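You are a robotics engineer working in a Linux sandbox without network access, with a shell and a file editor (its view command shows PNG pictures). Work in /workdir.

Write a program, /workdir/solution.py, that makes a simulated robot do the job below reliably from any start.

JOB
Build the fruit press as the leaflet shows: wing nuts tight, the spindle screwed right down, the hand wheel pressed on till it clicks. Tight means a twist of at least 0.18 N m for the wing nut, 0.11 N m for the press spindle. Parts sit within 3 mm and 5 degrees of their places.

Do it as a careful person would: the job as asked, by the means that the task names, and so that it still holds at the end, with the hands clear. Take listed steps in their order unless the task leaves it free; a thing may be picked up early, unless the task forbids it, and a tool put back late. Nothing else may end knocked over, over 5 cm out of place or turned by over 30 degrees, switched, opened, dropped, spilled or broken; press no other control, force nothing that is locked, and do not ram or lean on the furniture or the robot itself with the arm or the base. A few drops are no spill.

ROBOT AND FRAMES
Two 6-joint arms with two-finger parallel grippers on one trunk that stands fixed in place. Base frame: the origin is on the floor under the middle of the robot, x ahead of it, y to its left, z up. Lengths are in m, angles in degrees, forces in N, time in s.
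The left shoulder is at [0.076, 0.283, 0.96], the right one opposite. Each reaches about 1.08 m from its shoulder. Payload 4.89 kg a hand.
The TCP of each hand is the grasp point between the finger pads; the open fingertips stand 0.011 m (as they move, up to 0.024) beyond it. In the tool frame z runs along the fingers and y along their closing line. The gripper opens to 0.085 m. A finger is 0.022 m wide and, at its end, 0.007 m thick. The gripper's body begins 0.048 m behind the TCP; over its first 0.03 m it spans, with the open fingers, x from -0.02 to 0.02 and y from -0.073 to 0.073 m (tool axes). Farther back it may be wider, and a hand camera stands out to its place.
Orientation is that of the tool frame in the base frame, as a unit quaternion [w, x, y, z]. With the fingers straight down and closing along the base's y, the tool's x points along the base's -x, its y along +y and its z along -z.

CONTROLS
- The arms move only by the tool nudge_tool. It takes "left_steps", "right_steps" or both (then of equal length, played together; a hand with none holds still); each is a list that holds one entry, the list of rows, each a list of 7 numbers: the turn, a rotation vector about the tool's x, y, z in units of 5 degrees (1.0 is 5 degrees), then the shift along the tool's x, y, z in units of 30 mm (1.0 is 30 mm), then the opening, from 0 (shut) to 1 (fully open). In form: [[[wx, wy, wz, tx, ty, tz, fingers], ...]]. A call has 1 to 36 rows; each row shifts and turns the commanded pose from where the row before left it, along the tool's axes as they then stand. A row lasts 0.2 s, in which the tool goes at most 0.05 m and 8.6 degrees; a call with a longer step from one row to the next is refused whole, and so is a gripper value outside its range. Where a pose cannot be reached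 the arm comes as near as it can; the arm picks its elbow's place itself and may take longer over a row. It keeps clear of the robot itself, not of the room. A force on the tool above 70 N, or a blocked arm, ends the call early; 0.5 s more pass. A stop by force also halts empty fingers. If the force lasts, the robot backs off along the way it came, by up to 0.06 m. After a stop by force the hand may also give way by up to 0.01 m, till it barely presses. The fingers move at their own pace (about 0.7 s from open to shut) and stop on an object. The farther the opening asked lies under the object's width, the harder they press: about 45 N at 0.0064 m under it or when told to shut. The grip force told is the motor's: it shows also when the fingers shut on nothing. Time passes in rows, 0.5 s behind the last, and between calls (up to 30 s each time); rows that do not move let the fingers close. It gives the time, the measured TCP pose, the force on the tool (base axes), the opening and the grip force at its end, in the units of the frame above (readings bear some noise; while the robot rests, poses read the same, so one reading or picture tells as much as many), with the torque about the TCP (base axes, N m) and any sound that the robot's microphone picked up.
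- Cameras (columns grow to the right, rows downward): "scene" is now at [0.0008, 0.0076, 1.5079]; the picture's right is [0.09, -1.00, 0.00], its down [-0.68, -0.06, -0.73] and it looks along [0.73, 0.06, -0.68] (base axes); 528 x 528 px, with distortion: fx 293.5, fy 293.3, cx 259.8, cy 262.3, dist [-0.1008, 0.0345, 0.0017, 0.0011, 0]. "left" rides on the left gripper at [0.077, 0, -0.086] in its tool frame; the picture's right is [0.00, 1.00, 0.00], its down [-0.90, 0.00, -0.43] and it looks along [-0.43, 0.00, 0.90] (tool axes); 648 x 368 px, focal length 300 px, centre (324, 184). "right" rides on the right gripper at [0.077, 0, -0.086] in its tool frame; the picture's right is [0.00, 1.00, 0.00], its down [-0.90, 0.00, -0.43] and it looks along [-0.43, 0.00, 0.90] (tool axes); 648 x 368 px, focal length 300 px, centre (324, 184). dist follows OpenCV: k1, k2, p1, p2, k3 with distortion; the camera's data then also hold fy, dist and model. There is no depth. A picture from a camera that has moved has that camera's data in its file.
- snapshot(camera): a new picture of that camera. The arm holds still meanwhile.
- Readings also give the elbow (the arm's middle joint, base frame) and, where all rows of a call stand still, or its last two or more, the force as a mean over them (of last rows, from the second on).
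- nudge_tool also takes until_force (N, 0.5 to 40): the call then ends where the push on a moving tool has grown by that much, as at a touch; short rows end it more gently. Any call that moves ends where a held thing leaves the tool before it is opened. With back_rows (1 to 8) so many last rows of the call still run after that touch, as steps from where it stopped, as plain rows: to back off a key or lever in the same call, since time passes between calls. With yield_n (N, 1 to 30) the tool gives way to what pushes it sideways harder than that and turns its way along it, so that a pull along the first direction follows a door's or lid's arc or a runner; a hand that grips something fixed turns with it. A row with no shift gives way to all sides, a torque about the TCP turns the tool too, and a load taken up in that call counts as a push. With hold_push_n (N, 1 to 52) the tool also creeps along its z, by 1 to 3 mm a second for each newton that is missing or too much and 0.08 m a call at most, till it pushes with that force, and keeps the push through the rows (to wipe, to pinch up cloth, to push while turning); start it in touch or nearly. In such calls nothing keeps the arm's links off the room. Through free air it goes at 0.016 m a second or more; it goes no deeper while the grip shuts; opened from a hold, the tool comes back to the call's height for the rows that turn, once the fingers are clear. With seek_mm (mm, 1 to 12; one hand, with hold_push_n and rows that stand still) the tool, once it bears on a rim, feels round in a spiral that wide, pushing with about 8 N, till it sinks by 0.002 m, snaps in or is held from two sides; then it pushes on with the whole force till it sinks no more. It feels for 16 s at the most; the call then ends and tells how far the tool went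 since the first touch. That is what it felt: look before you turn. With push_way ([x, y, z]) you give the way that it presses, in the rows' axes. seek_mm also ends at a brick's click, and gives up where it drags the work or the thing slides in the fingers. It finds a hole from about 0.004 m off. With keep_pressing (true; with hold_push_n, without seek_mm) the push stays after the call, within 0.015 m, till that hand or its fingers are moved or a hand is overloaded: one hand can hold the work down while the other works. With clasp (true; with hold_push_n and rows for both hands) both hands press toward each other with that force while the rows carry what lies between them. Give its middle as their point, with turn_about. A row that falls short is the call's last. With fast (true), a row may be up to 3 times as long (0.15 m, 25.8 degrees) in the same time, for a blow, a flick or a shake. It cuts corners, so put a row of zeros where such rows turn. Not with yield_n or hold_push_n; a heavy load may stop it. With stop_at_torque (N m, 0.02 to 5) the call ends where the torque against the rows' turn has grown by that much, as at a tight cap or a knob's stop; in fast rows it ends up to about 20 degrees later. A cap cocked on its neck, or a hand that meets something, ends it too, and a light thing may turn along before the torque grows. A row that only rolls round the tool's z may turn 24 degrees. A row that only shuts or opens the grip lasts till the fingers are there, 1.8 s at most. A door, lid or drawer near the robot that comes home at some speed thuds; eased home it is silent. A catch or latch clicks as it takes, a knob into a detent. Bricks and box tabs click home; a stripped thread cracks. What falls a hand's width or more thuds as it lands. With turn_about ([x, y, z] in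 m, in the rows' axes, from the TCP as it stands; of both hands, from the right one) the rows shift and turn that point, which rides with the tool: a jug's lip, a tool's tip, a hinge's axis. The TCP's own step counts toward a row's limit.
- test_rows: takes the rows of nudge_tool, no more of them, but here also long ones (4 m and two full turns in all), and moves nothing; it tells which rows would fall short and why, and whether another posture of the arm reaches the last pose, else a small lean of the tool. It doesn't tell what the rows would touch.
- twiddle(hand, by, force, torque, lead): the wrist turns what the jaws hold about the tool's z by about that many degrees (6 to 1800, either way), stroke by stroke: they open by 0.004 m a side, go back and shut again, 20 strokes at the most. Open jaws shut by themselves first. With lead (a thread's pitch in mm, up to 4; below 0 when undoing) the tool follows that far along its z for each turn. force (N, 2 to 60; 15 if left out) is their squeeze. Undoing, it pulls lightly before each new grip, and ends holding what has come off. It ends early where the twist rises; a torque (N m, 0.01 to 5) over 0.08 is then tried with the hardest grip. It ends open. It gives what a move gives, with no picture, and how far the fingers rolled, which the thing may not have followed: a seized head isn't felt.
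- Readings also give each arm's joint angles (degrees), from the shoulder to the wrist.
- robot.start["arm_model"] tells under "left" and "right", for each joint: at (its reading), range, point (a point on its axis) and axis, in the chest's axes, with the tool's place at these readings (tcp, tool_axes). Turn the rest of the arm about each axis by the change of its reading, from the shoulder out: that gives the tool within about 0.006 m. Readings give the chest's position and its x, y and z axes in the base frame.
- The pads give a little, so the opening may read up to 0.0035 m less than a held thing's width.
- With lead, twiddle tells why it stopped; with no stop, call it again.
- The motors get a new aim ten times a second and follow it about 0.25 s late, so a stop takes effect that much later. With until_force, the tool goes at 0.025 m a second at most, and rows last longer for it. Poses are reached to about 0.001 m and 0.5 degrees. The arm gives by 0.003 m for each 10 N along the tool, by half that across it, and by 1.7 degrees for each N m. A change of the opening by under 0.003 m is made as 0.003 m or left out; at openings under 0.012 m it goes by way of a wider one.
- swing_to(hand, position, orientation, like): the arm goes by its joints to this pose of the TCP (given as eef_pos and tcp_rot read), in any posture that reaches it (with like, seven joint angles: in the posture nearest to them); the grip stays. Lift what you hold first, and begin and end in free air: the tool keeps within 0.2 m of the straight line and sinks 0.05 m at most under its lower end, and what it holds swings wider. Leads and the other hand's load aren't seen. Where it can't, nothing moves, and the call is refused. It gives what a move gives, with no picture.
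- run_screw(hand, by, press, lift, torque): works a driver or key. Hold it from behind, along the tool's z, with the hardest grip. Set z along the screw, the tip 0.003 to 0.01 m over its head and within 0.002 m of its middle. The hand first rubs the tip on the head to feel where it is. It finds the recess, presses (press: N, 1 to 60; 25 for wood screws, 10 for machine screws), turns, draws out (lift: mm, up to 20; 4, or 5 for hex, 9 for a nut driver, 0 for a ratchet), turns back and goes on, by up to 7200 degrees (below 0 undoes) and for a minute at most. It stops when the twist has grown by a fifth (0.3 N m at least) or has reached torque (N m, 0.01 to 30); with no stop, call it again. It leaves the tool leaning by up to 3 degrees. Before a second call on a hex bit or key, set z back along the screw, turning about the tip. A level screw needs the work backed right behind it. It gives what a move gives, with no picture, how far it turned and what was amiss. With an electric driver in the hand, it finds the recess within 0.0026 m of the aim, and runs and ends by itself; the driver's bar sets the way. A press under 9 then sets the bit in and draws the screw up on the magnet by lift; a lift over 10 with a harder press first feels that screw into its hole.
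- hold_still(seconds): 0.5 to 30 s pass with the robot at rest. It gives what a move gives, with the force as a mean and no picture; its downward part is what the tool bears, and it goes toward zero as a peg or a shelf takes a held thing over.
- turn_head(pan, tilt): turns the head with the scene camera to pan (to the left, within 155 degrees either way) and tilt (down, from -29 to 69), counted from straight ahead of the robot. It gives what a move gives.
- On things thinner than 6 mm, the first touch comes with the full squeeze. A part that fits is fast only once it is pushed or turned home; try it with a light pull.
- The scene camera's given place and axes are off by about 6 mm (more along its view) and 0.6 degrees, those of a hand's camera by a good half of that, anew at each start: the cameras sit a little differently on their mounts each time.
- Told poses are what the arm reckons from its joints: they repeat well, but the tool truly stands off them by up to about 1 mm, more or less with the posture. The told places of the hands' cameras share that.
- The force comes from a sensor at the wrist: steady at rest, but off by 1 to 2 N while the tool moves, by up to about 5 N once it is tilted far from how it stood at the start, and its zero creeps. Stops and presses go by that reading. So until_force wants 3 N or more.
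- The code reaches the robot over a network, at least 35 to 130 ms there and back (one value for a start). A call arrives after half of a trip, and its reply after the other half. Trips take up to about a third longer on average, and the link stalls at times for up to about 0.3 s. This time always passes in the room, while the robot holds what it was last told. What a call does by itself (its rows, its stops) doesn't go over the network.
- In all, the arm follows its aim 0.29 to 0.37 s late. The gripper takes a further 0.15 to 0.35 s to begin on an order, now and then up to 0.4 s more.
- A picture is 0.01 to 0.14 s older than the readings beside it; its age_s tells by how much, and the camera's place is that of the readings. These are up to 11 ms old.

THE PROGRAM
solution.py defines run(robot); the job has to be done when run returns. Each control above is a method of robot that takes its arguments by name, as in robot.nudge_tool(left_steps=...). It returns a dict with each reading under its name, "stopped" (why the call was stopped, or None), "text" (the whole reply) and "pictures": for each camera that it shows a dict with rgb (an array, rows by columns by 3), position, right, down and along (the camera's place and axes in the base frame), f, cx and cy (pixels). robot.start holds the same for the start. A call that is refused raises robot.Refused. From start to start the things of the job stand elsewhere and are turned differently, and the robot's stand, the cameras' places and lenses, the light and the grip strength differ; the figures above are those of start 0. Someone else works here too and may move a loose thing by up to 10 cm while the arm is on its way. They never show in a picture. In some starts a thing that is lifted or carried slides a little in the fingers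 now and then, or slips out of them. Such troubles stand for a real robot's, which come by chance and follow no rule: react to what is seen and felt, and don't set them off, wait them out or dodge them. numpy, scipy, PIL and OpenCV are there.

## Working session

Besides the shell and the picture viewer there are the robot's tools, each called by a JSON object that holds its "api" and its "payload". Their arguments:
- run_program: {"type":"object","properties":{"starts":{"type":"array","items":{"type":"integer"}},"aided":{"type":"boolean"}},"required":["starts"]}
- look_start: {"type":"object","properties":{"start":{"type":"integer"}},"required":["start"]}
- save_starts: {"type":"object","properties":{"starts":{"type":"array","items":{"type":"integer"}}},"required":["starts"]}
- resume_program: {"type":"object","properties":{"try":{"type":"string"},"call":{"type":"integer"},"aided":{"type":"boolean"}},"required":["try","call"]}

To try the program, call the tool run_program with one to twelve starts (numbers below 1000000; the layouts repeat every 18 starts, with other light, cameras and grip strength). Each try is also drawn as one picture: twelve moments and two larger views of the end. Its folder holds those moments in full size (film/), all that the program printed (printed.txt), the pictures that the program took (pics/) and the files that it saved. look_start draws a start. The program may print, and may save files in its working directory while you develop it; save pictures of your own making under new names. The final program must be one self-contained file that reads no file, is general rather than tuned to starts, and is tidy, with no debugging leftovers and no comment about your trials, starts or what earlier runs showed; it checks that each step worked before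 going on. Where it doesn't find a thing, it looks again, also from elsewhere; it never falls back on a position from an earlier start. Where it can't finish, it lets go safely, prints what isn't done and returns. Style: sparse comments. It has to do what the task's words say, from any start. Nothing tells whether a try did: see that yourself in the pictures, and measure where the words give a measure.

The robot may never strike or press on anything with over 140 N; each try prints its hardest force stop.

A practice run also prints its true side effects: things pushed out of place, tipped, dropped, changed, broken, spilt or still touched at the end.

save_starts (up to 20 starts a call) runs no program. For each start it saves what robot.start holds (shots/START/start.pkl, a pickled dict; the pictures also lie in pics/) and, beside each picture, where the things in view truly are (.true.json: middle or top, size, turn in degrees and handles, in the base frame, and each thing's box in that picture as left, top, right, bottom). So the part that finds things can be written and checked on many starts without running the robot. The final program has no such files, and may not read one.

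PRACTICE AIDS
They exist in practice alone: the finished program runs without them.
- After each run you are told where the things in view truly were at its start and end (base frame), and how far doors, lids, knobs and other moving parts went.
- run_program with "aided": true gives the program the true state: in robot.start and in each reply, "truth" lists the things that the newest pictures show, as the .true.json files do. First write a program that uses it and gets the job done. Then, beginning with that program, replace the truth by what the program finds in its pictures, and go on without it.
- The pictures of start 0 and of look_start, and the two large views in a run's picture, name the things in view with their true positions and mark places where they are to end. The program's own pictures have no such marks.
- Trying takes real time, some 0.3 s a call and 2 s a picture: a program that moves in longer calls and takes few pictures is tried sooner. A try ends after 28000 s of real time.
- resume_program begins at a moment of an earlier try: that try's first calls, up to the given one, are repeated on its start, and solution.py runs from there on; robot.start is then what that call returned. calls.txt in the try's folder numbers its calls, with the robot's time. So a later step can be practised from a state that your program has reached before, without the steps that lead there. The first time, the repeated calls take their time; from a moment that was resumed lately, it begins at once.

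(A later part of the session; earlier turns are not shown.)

View /workdir/tmp/a.png

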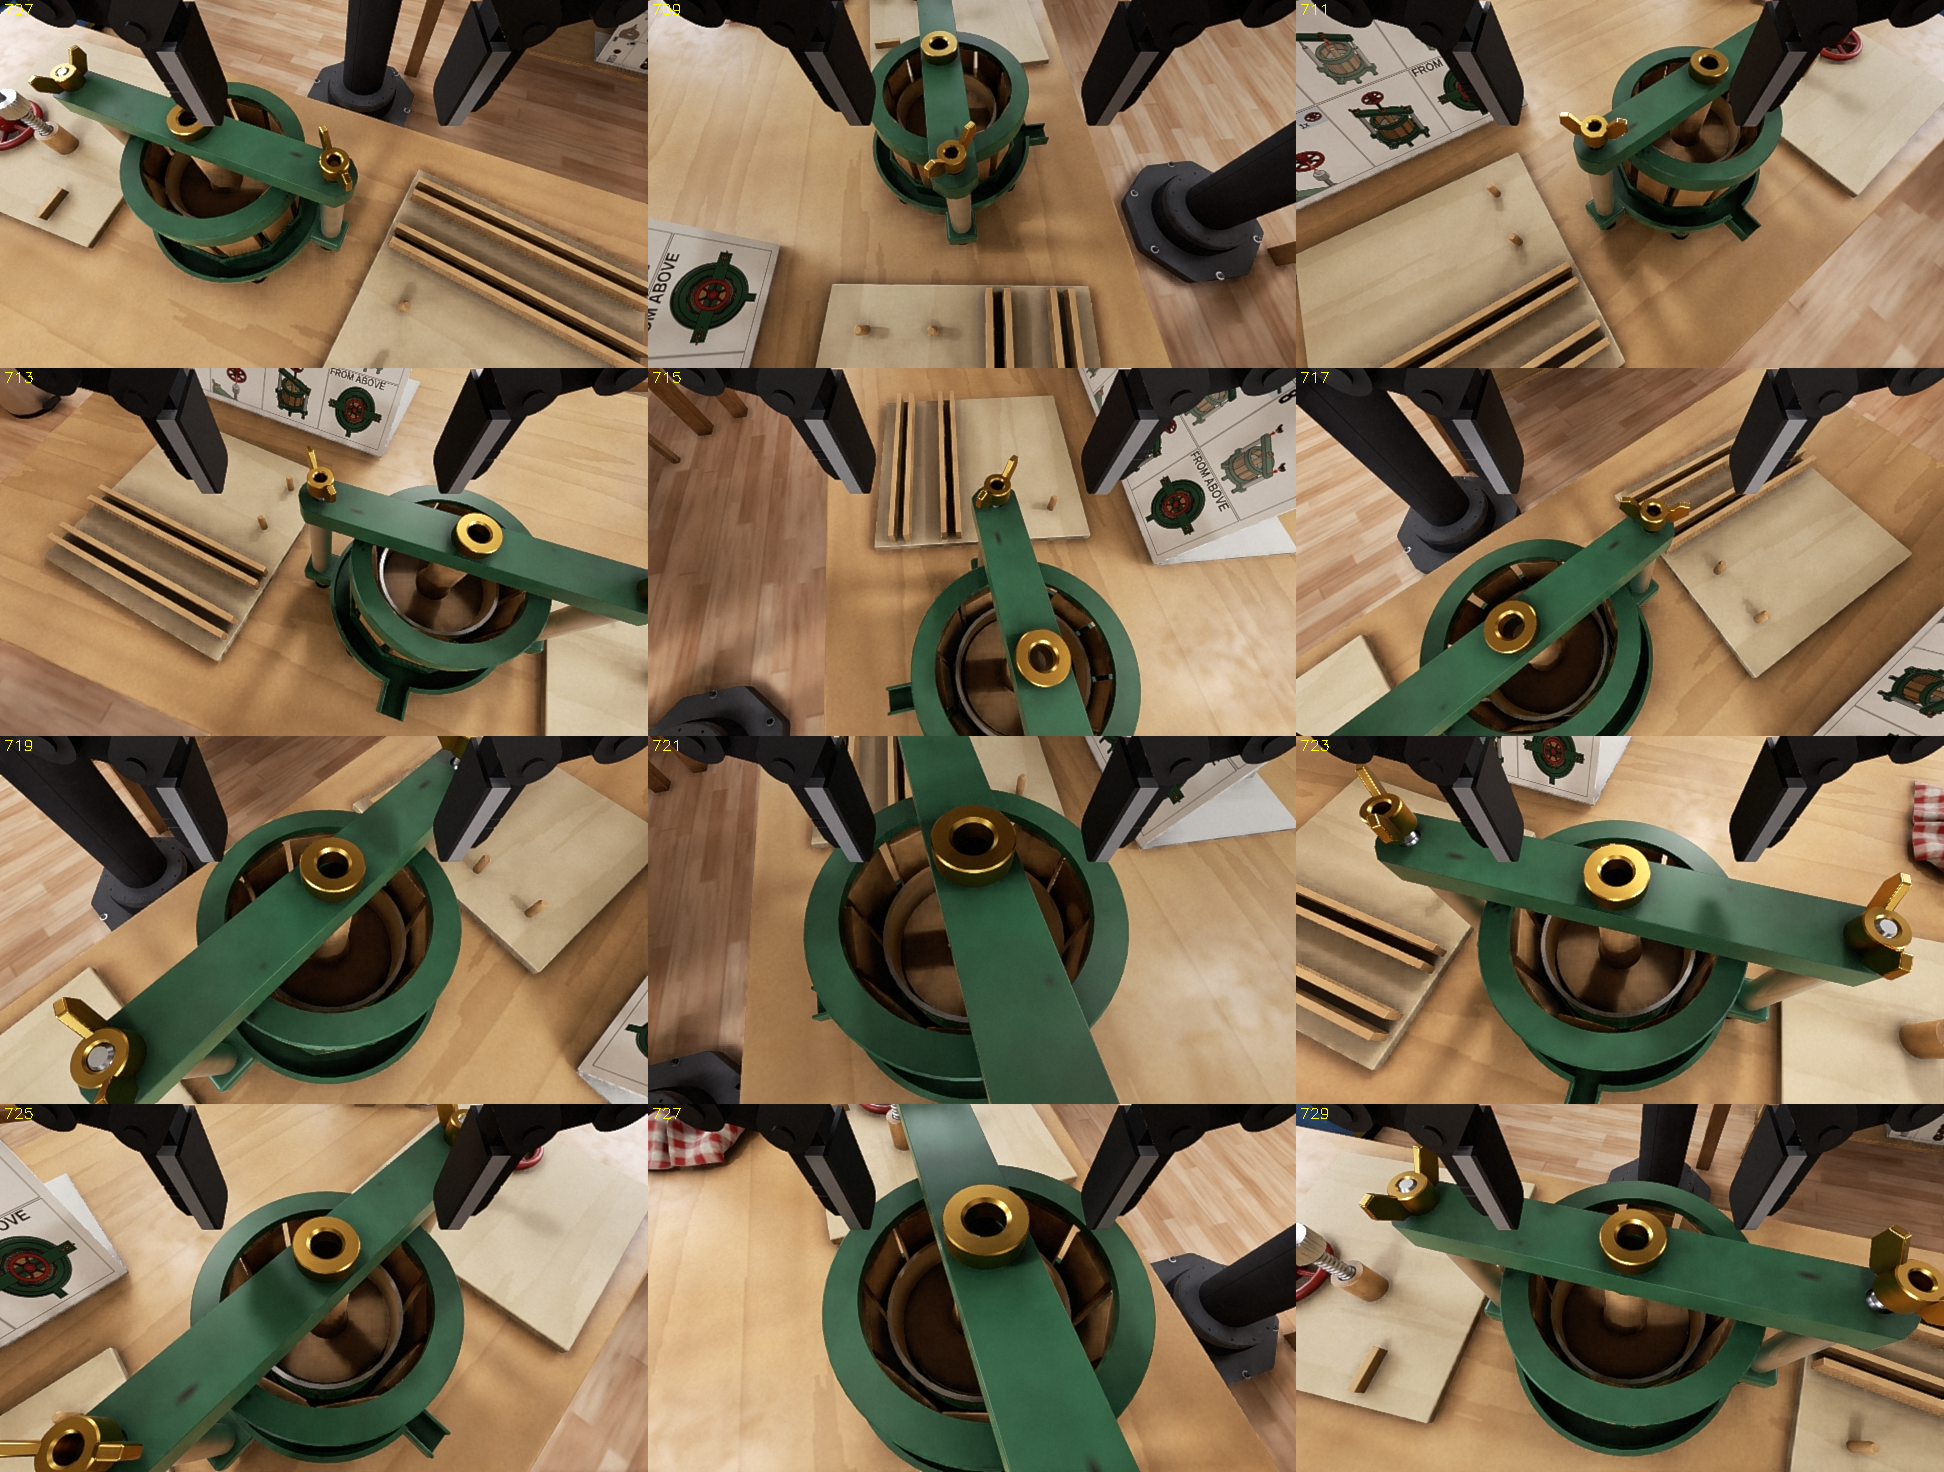

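```bash
cd /workdir; wc -l src/*; cat src/00_head.py src/10_solids.py src/20_vision.py
```

```text
   70 src/00_head.py
  185 src/10_solids.py
  187 src/20_vision.py
  180 src/30_parts.py
  197 src/40_find.py
  161 src/50_arm.py
  246 src/60_cell.py
  383 src/65_handle.py
  283 src/70_job.py
 1892 total
import copy
import functools
import itertools
import math

import cv2
import numpy as np
from scipy.spatial.transform import Rotation

X, Y, Z = np.eye(3)
MM = 0.001


def unit(v):
    v = np.asarray(v, float)
    return v / np.maximum(np.linalg.norm(v, axis=-1, keepdims=True), 1e-12)


def turn(axis, degrees):
    return Rotation.from_rotvec(unit(axis) * np.radians(degrees)).as_matrix()


def pose(p=(0, 0, 0), R=np.eye(3)):
    T = np.eye(4)
    T[:3, :3], T[:3, 3] = R, p
    return T


def inv(T):
    return pose(-T[:3, :3].T @ T[:3, 3], T[:3, :3].T)


def apply(T, points):
    return np.asarray(points, float) @ T[:3, :3].T + T[:3, 3]


def shifted(T, by):
    return pose(T[:3, 3] + by, T[:3, :3])


def rotvec(R):
    return Rotation.from_matrix(R).as_rotvec()


def from_rotvec(w):
    return Rotation.from_rotvec(w).as_matrix()


def angle(a, b):
    return np.degrees(np.arccos(np.clip(unit(a) @ unit(b), -1, 1)))


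def heading(v):
    return np.degrees(np.arctan2(v[1], v[0]))


def gap(A, B):
    return np.linalg.norm(A[:3, 3] - B[:3, 3])


def twist(A, B):
    return np.degrees(np.linalg.norm(rotvec(A[:3, :3].T @ B[:3, :3])))


def align(a, b):
    """The smallest rotation that takes direction a to direction b."""
    axis = np.cross(a, b)
    if np.linalg.norm(axis) < 1e-9:
        axis = np.cross(a, X if abs(a[0]) < 0.9 else Y)
    return turn(axis, angle(a, b))


# ---------------------------------------------------------------- solids and edge models

class Solids:
    """Boxes and hollow cylinders. A row: centre, axes, half sizes, bore radius (-1 for a box)."""

    def __init__(self, rows=()):
        self.rows = np.array(rows, float).reshape(-1, 16)
        self.c, self.half, self.bore = self.rows[:, :3], self.rows[:, 12:15], self.rows[:, 15]
        self.R = self.rows[:, 3:12].reshape(-1, 3, 3)
        self.radius = np.linalg.norm(self.half, axis=1)
        extent = (np.abs(self.R) @ self.half[..., None])[..., 0]
        self.lo, self.hi = self.c - extent, self.c + extent

    def __add__(self, other):
        return Solids(np.vstack([self.rows, other.rows]))

    def moved(self, T):
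        return Solids(np.c_[apply(T, self.c), (T[:3, :3] @ self.R).reshape(-1, 9), self.half, self.bore])

    def near(self, p, reach):
        return Solids(self.rows[self.distances(np.reshape(p, (1, 3)))[:, 0] < reach])

    def local(self, points):
        return (points[None] - self.c[:, None]) @ self.R

    def distances(self, points):
        q = np.abs(self.local(points))
        d = q - self.half[:, None]
        k = self.bore >= 0
        r = np.hypot(q[k, :, 0], q[k, :, 1])
        bore = self.bore[k, None]
        d[k, :, 0] = np.maximum(r - self.half[k, None, 0], np.where(bore > 0, bore - r, -1))
        d[k, :, 1] = -1
        return np.linalg.norm(np.maximum(d, 0), axis=2) + np.minimum(d.max(2), 0)

    def distance(self, points):
        return self.distances(points).min(0, initial=1.0)

    def room(self, points, enough):
        """The least distance to the points, as far as it is less than enough."""
        close = ((self.lo < points.max(0) + enough) & (self.hi > points.min(0) - enough)).all(1)
        if not close.any():
            return enough
        points = points[points[:, 2] < self.hi[close, 2].max() + enough]
        return Solids(self.rows[close]).distances(points).min(initial=enough)

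    def skin(self, step):
        """Points on the surfaces, at most about a step apart."""
        points = []
        for c, R, half, bore in zip(self.c, self.R, self.half, self.bore):
            xs, ys, zs = (np.linspace(-h, h, int(2 * h / step) + 2) for h in half)
            if bore < 0:
                q = np.array(list(itertools.product(xs, ys, zs)))
                q = q[(np.abs(q) > half - 1e-9).any(1)]
            else:
                a = np.linspace(0, 2 * np.pi, max(8, int(6.3 * half[0] / step)), endpoint=False)
                rings = [(half[0], z) for z in zs] + [(r, z) for z in zs[[0, -1]] for r in np.arange(bore, half[0], step)]
                q = np.vstack([np.c_[r * np.cos(a), r * np.sin(a), z + 0 * a] for r, z in rings])
            points.append(c + q @ R.T)
        return np.vstack(points)

    def hide(self, eye, points, slack=1.2 * MM):
        """Which of the points are hidden from the eye."""
        if not len(points) or not len(self.rows):
            return np.zeros(len(points), bool)
        rays = points - eye
        length = np.linalg.norm(rays, axis=1)
        rays = rays / length[:, None]
        to = self.c - eye
        along = to @ rays.T
        close = (to ** 2).sum(1)[:, None] - along ** 2 < self.radius[:, None] ** 2
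        i, j = np.nonzero(close & (along - self.radius[:, None] < length))
        o = np.einsum('nk,nkl->nl', -to[i], self.R[i])
        d = np.einsum('nk,nkl->nl', rays[j], self.R[i])
        d = np.where(np.abs(d) < 1e-9, 1e-9, d)
        half, bore = self.half[i] - 0.1 * MM, self.bore[i]
        a, b = (-half - o) / d, (half - o) / d
        enter = np.maximum(np.minimum(a, b).max(1), 0.01)
        leave = np.minimum(np.maximum(a, b).min(1), length[j] - slack)
        dd = (d[:, :2] ** 2).sum(1)
        mid = -(o[:, :2] * d[:, :2]).sum(1) / dd
        miss = (o[:, :2] ** 2).sum(1) - mid ** 2 * dd
        outer = np.where(bore >= 0, np.sqrt(np.maximum(half[:, 0] ** 2 - miss, 0) / dd), np.inf)
        inner = np.where(bore > 0, np.sqrt(np.maximum((bore + 0.1 * MM) ** 2 - miss, 0) / dd), 0)
        enter, leave = np.maximum(enter, mid - outer), np.minimum(leave, mid + outer)
        hit = (leave > enter) & ((enter < mid - inner) | (leave > mid + inner))
        return np.bincount(j[hit], minlength=len(points)) > 0


class Shape:
    """A part's solids and the edges that pictures show of it; lengths are given in mm."""

    def __init__(self, step=2.5):
        self.step = step
        self.solids = Solids()
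        self.edges = np.zeros((0, 9))
        self.outlines = []

    def _add(self, points, tangents, bright):
        rows = np.c_[points * MM, np.broadcast_to(tangents, points.shape), np.broadcast_to(bright, points.shape)]
        self.edges = np.vstack([self.edges, rows])
        return self

    def line(self, a, b, bright=(0, 0, 0)):
        a, b = np.array(a, float), np.array(b, float)
        length = np.linalg.norm(b - a)
        n = max(2, int(round(length / self.step)))
        margin = min(1.5 / length, 0.3)
        return self._add(a + np.linspace(margin, 1 - margin, n)[:, None] * (b - a), unit(b - a), bright)

    def path(self, corners):
        for a, b in zip(corners, corners[1:]):
            self.line(a, b)
        return self

    def circle(self, r, z, at=(0, 0), bright=0, arc=(0, 360)):
        n = max(12, int(np.radians(arc[1] - arc[0]) * r / self.step))
        a = np.radians(arc[0] + (np.arange(n) + 0.5) / n * (arc[1] - arc[0]))
        out = np.c_[np.cos(a), np.sin(a), 0 * a]
        return self._add(out * r + [*at, z], np.cross(Z, out), out * bright)

    def box(self, lo, hi, R=np.eye(3), edges=True):
        lo, hi = np.array(lo, float), np.array(hi, float)
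        self.solids += Solids([[*R @ (lo + hi) / 2 * MM, *R.ravel(), *np.abs(hi - lo) / 2 * MM, -1]])
        for a in itertools.product((0, 1), repeat=3) if edges else ():
            for k in np.nonzero(np.array(a) == 0)[0]:
                self.line(R @ np.where(a, hi, lo), R @ np.where(a + np.eye(3)[k], hi, lo))
        return self

    def cylinder(self, r, z0, z1, bore=0, at=(0, 0), R=np.eye(3), rims=True, sides=True):
        centre = R @ [*at, (z0 + z1) / 2] * MM
        self.solids += Solids([[*centre, *R.ravel(), r * MM, r * MM, (z1 - z0) / 2 * MM, bore * MM]])
        for z in (z0, z1) if rims else ():
            for radius in (r, bore) if bore else (r,):
                self.circle(radius, z, at)
        if sides:
            heights = np.linspace(z0 + 1.5, z1 - 1.5, max(2, int((z1 - z0) / self.step)))
            self.outlines.append((np.array(at) * MM, r * MM, heights * MM))
        return self

    def beam(self, a, b, half_x, half_width):
        """A solid bar between two points of the y-z plane."""
        a, b = np.array([0, *a], float), np.array([0, *b], float)
        R = np.c_[X, np.cross(unit(b - a), X), unit(b - a)]
        margin = np.array([half_x, half_width, half_width * 0.6])
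        return self.box(a @ R - margin, b @ R + margin, R, edges=False)

    def samples(self, eye):
        """Edge points, tangents and brighter sides as seen from an eye in the part's frame."""
        rows = [self.edges]
        for at, r, heights in self.outlines:
            to = eye[:2] - at
            far = np.linalg.norm(to)
            for side in (-1, 1) if far > 1.3 * r else ():
                a = np.arctan2(to[1], to[0]) + side * np.arccos(r / far)
                row = np.array([at[0] + r * np.cos(a), at[1] + r * np.sin(a), 0, 0, 0, 1, 0, 0, 0])
                rows.append(row + heights[:, None] * np.eye(9)[2])
        rows = np.vstack(rows)
        return rows[~self.solids.hide(eye, rows[:, :3])]


def fingertip(width):
    """How far the fingertips stand beyond the TCP at this opening."""
    return np.sqrt(0.0575 ** 2 - (width / 2 - 0.0057) ** 2) - 0.033


@functools.cache
def hand_model(width_mm):
    """The hand's solids in the tool frame, and points on the pads and on the rest of it."""
    w, t = width_mm / 2, fingertip(width_mm * MM) / MM
    pads, links, body = Shape(), Shape(), Shape()
    for k in (-1, 1):
        pads.box((-11, k * w, t - 38), (11, k * (w + 7.5), t), edges=False)
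        pads.box((-7.5, k * (w + 7), t - 38), (7.5, k * (w + 13), t - 6), edges=False)
        links.beam((k * (w + 7), t - 44), (k * 13, -62), 19.5, 6)
        links.beam((k * (w + 7), t - 45), (k * (w + 26), t - 48), 13.5, 6)
        links.beam((k * (w + 26), t - 47), (k * (56 + w / 6), -66 - w / 2.2), 13.5, 7)
    links.box((-16, -24, -60), (16, 24, -48), edges=False)
    body.box((-19.5, -54, -92), (19.5, 54, -58), edges=False)
    body.cylinder(39, -295, -99)
    camera = Shape().box((64, -15, -116), (101, 15, -83), edges=False).box((37, -7, -126), (64, 7, -104), edges=False)
    rest = np.vstack([links.solids.skin(8 * MM), (body.solids + camera.solids).skin(13 * MM)])
    return pads.solids + links.solids + body.solids, pads.solids.skin(5 * MM), rest


# ---------------------------------------------------------------- pictures

FINE = np.float32(128)


def sample(image, uv):
    values = cv2.remap(image, np.ascontiguousarray(uv, np.float32), None, cv2.INTER_LINEAR)
    return values / FINE if image.dtype == np.int16 else values


def packed(image):
    return np.clip(np.round(image * FINE), -32767, 32767).astype(np.int16)


def camera_axes(picture):
    return Rotation.from_matrix(np.c_[picture['right'], picture['down'], picture['along']]).as_matrix()


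class Camera:
    """A hand camera; fix is its true pose relative to the told one."""

    def __init__(self):
        self.fix = np.eye(4)


class View:
    def __init__(self, picture, camera, told, tool, width):
        self.camera, self.told, self.tool = camera, told, tool
        self.f, self.centre = picture['f'], np.array([picture['cx'], picture['cy']]) - 0.5
        rgb = cv2.GaussianBlur(picture['rgb'].astype(np.float32), (0, 0), 0.7)
        self.rgb, self.size = np.round(rgb).astype(np.uint8), np.array(rgb.shape[1::-1])
        self.fresh = np.full(rgb.shape[:2], 255, np.uint8)
        self.fingers = hand_model(round(width / MM))[0].moved(tool)
        mix = np.array([[0.4, 0.45, 0.15], [0.8, -0.8, 0], [0.3, 0.3, -0.6]], np.float32)
        channels = rgb @ mix.T
        channels[..., 1:] = cv2.GaussianBlur(channels[..., 1:], (0, 0), 0.7)
        level = np.sqrt(cv2.GaussianBlur(channels[..., 0], (0, 0), 4) + 15)[..., None]
        gx, gy = cv2.Scharr(channels, -1, 1, 0) / level, cv2.Scharr(channels, -1, 0, 1) / level
        grain = np.percentile(np.sqrt((gx ** 2 + gy ** 2).sum(2)), 25)
        self.gx, self.gy = packed(gx / (grain + 1)), packed(gy / (grain + 1))

    @property
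    def T(self):
        return self.told @ self.camera.fix

    def ridges(self):
        """Thinned edges as the products of their normals' parts, and where the fingers leave the view free."""
        gx, gy = self.gx / FINE, self.gy / FINE
        a, b, c = ((p * q).sum(2) for p, q in ((gx, gx), (gx, gy), (gy, gy)))
        power = np.hypot(a - c, 2 * b)
        normal = cv2.merge(cv2.polarToCart(None, np.arctan2(2 * b, a - c) / 2))
        grid = np.dstack(np.meshgrid(*map(np.arange, self.size)))
        crest = (power >= sample(power, grid + normal)) & (power > sample(power, grid - normal))
        trust = crest * power / (power + 9)
        nx, ny = cv2.split(normal)
        ridges = cv2.GaussianBlur(np.dstack([nx * nx, nx * ny, ny * ny]) * trust[..., None] * 2.3, (0, 0), 1.0)
        rays = np.dstack([(grid[::4, ::4] + 1.5 - self.centre) / self.f, np.ones(grid[::4, ::4].shape[:2])])
        hidden = self.fingers.hide(self.T[:3, 3], apply(self.T, rays.reshape(-1, 3))).reshape(rays.shape[:2])
        free = cv2.resize(cv2.erode(np.float32(~hidden), np.ones((3, 3))), tuple(self.size))
        return packed(np.dstack([ridges, free]))

    def project(self, points):
        q = apply(inv(self.T), points)
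        return q[..., :2] / np.maximum(q[..., 2:], 1e-3) * self.f + self.centre

    def inside(self, uv, margin=4):
        return ((uv > margin) & (uv < self.size - 1 - margin)).all(-1)

    def sees(self, points, clutter):
        seen = self.inside(self.project(points))
        seen[seen] = ~(self.fingers + clutter).hide(self.T[:3, 3], points[seen])
        return seen

    def colours(self, points):
        return sample(self.rgb, self.project(points)[None])[0]

    def without(self, things):
        """This view with the edges of known things left out."""
        mask = np.full(self.size[::-1], 255, np.uint8)
        clutter = solids_of(things)
        for thing in things:
            rows = thing.part.shape.samples(apply(inv(thing.T), self.T[:3, 3]))
            rows = rows[self.sees(apply(thing.T, rows[:, :3]), clutter)]
            ends = [self.project(apply(thing.T, rows[:, :3] + k * rows[:, 3:6] * thing.part.shape.step * MM)) for k in (-0.6, 0.6)]
            cv2.polylines(mask, np.round(np.stack(ends, 1)).astype(np.int32), False, 0, 3)
        view = copy.copy(self)
        view.fresh = cv2.GaussianBlur(mask, (0, 0), 0.8)
        return view

    def probe(self, shape, T, reach, clutter):
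        """For each visible edge point of the part: the edge strength along its normal."""
        C = self.T
        rows = shape.samples(apply(inv(T), C[:3, 3]))
        rows = rows[self.sees(apply(T, rows[:, :3]), clutter)]
        points = apply(T, rows[:, :3])
        uv = self.project(points)
        tangent = self.project(points + rows[:, 3:6] @ T[:3, :3].T * MM) - uv
        keep = np.linalg.norm(tangent, axis=1) > 0.25 * self.f * MM / np.linalg.norm(points - C[:3, 3], axis=1)
        keep &= self.fresh[tuple(np.round(uv).astype(int).T[::-1])] > 127
        rows, points, uv, tangent = rows[keep], points[keep], uv[keep], unit(tangent[keep])
        if len(rows) < 3:
            return None
        normal = tangent[:, ::-1] * [-1, 1]
        bright = np.sign(((self.project(points + rows[:, 6:] @ T[:3, :3].T * MM) - uv) * normal).sum(1))
        bright *= np.abs(rows[:, 6:]).sum(1) > 0
        offsets = np.arange(-reach, reach + 0.1, 0.5 if reach < 5 else 1)
        grid = uv[:, None] + offsets[:, None] * normal[:, None]
        gx, gy = (sum(sample(g, grid + k * tangent[:, None]) for k in (-1.2, 0, 1.2)) / 3
                  for g in (self.gx, self.gy))
        across = gx * normal[:, None, :1] + gy * normal[:, None, 1:]
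        along = gx * tangent[:, None, :1] + gy * tangent[:, None, 1:]
        strength = np.sqrt(np.maximum((across ** 2).sum(2) - 2 * (along ** 2).sum(2), 0))
        strength *= across[..., 0] * bright[:, None] >= 0
        return points, normal, offsets, strength, np.abs(rows[:, 3:6]).argmax(1)

    def match(self, shape, T, reach, clutter):
        """Edge points, their normals, the offsets to the picture's edges in px, the trust in those, and their ways."""
        found = self.probe(shape, T, reach, clutter)
        if found is None:
            return None
        points, normal, offsets, s, ways = found
        peak = (s[:, 1:-1] > s[:, :-2]) & (s[:, 1:-1] >= s[:, 2:])
        trust = peak * s[:, 1:-1] ** 2 / (s[:, 1:-1] ** 2 + 9)
        k = (trust * s[:, 1:-1] ** 0.3 * np.exp(-(offsets[1:-1] / reach) ** 2 * 1.5)).argmax(1)
        i = np.arange(len(k))
        a, b, c = s[i, k], s[i, k + 1], s[i, k + 2]
        fine = np.clip(0.5 * (c - a) / np.maximum(2 * b - a - c, 1e-6), -0.5, 0.5)
        return points, normal, offsets[k + 1] + fine * (offsets[1] - offsets[0]), trust[i, k], ways

    def slopes(self, points, normal):
        """The shift of points along the picture's normals (px) for each metre that they move."""
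        C = self.T
        q = apply(inv(C), points)
        g = np.c_[normal, -(normal * q[:, :2]).sum(1) / q[:, 2]] * self.f / q[:, 2:]
        return g @ C[:3, :3].T


class Fit:
    """A fitted pose, and the shares of its edge points that lie on (score) and near (support) edges in the pictures."""

    def __init__(self, T, count=0, score=0.0, support=0.0):
        self.T, self.count, self.score, self.support = T, count, score, support


def fit(shape, T0, views, sigma, clutter=Solids(), reaches=(5, 3, 2, 2), pivot=(0, 0, 0), axes=np.eye(3), camera=None):
    """Fit a part's pose to the views. sigma: how far it may be off, in mm and degrees along the axes.
    With a camera, that camera's mounting is fitted as well."""
    sigma = np.r_[np.array(sigma[:3]) * MM, np.radians(sigma[3:])]
    if camera:
        sigma = np.r_[sigma, [3 * MM] * 3, np.radians([0.35] * 3)]
    x = np.zeros(len(sigma))
    if camera:
        x[6:] = np.r_[camera.fix[:3, 3], rotvec(camera.fix[:3, :3])]
    T, about = T0, apply(T0, pivot)
    for reach in reaches:
        J, r, trust, ways = [], [], [], []
        for view in views:
            found = view.match(shape, T, reach, clutter)
            if found is None:
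                continue
            points, normal, offset, weight, way = found
            g = view.slopes(points, normal)
            columns = [g @ axes, np.cross(points - apply(T, pivot), g) @ axes]
            if camera:
                C = view.T
                columns += [-g @ C[:3, :3], -np.cross(points - C[:3, 3], g) @ C[:3, :3]]
            J.append(np.hstack(columns))
            r.append(offset)
            trust.append(weight)
            ways.append(way)
        if not J:
            return Fit(T)
        J, r, trust, ways = map(np.concatenate, (J, r, trust, ways))
        step = np.zeros(len(x))
        for scale in np.geomspace(reach, max(0.5, reach / 6), 6):
            w = trust / (1 + ((r - J @ step) / scale) ** 2) ** 2
            H = J.T @ (J * w[:, None]) + np.diag(sigma ** -2.0)
            step = np.linalg.solve(H, J.T @ (w * r) - x / sigma ** 2)
        x += step
        T = pose(about + axes @ x[:3], from_rotvec(axes @ x[3:6])) @ shifted(T0, -about)
        if camera:
            camera.fix = pose(x[6:9], from_rotvec(x[9:]))
    shares = (np.average(trust * np.exp(-((r - J @ step) / px) ** 2), weights=np.bincount(ways)[ways] ** -0.5) for px in (1, 2.2))
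    return Fit(T, len(r), *shares)
```

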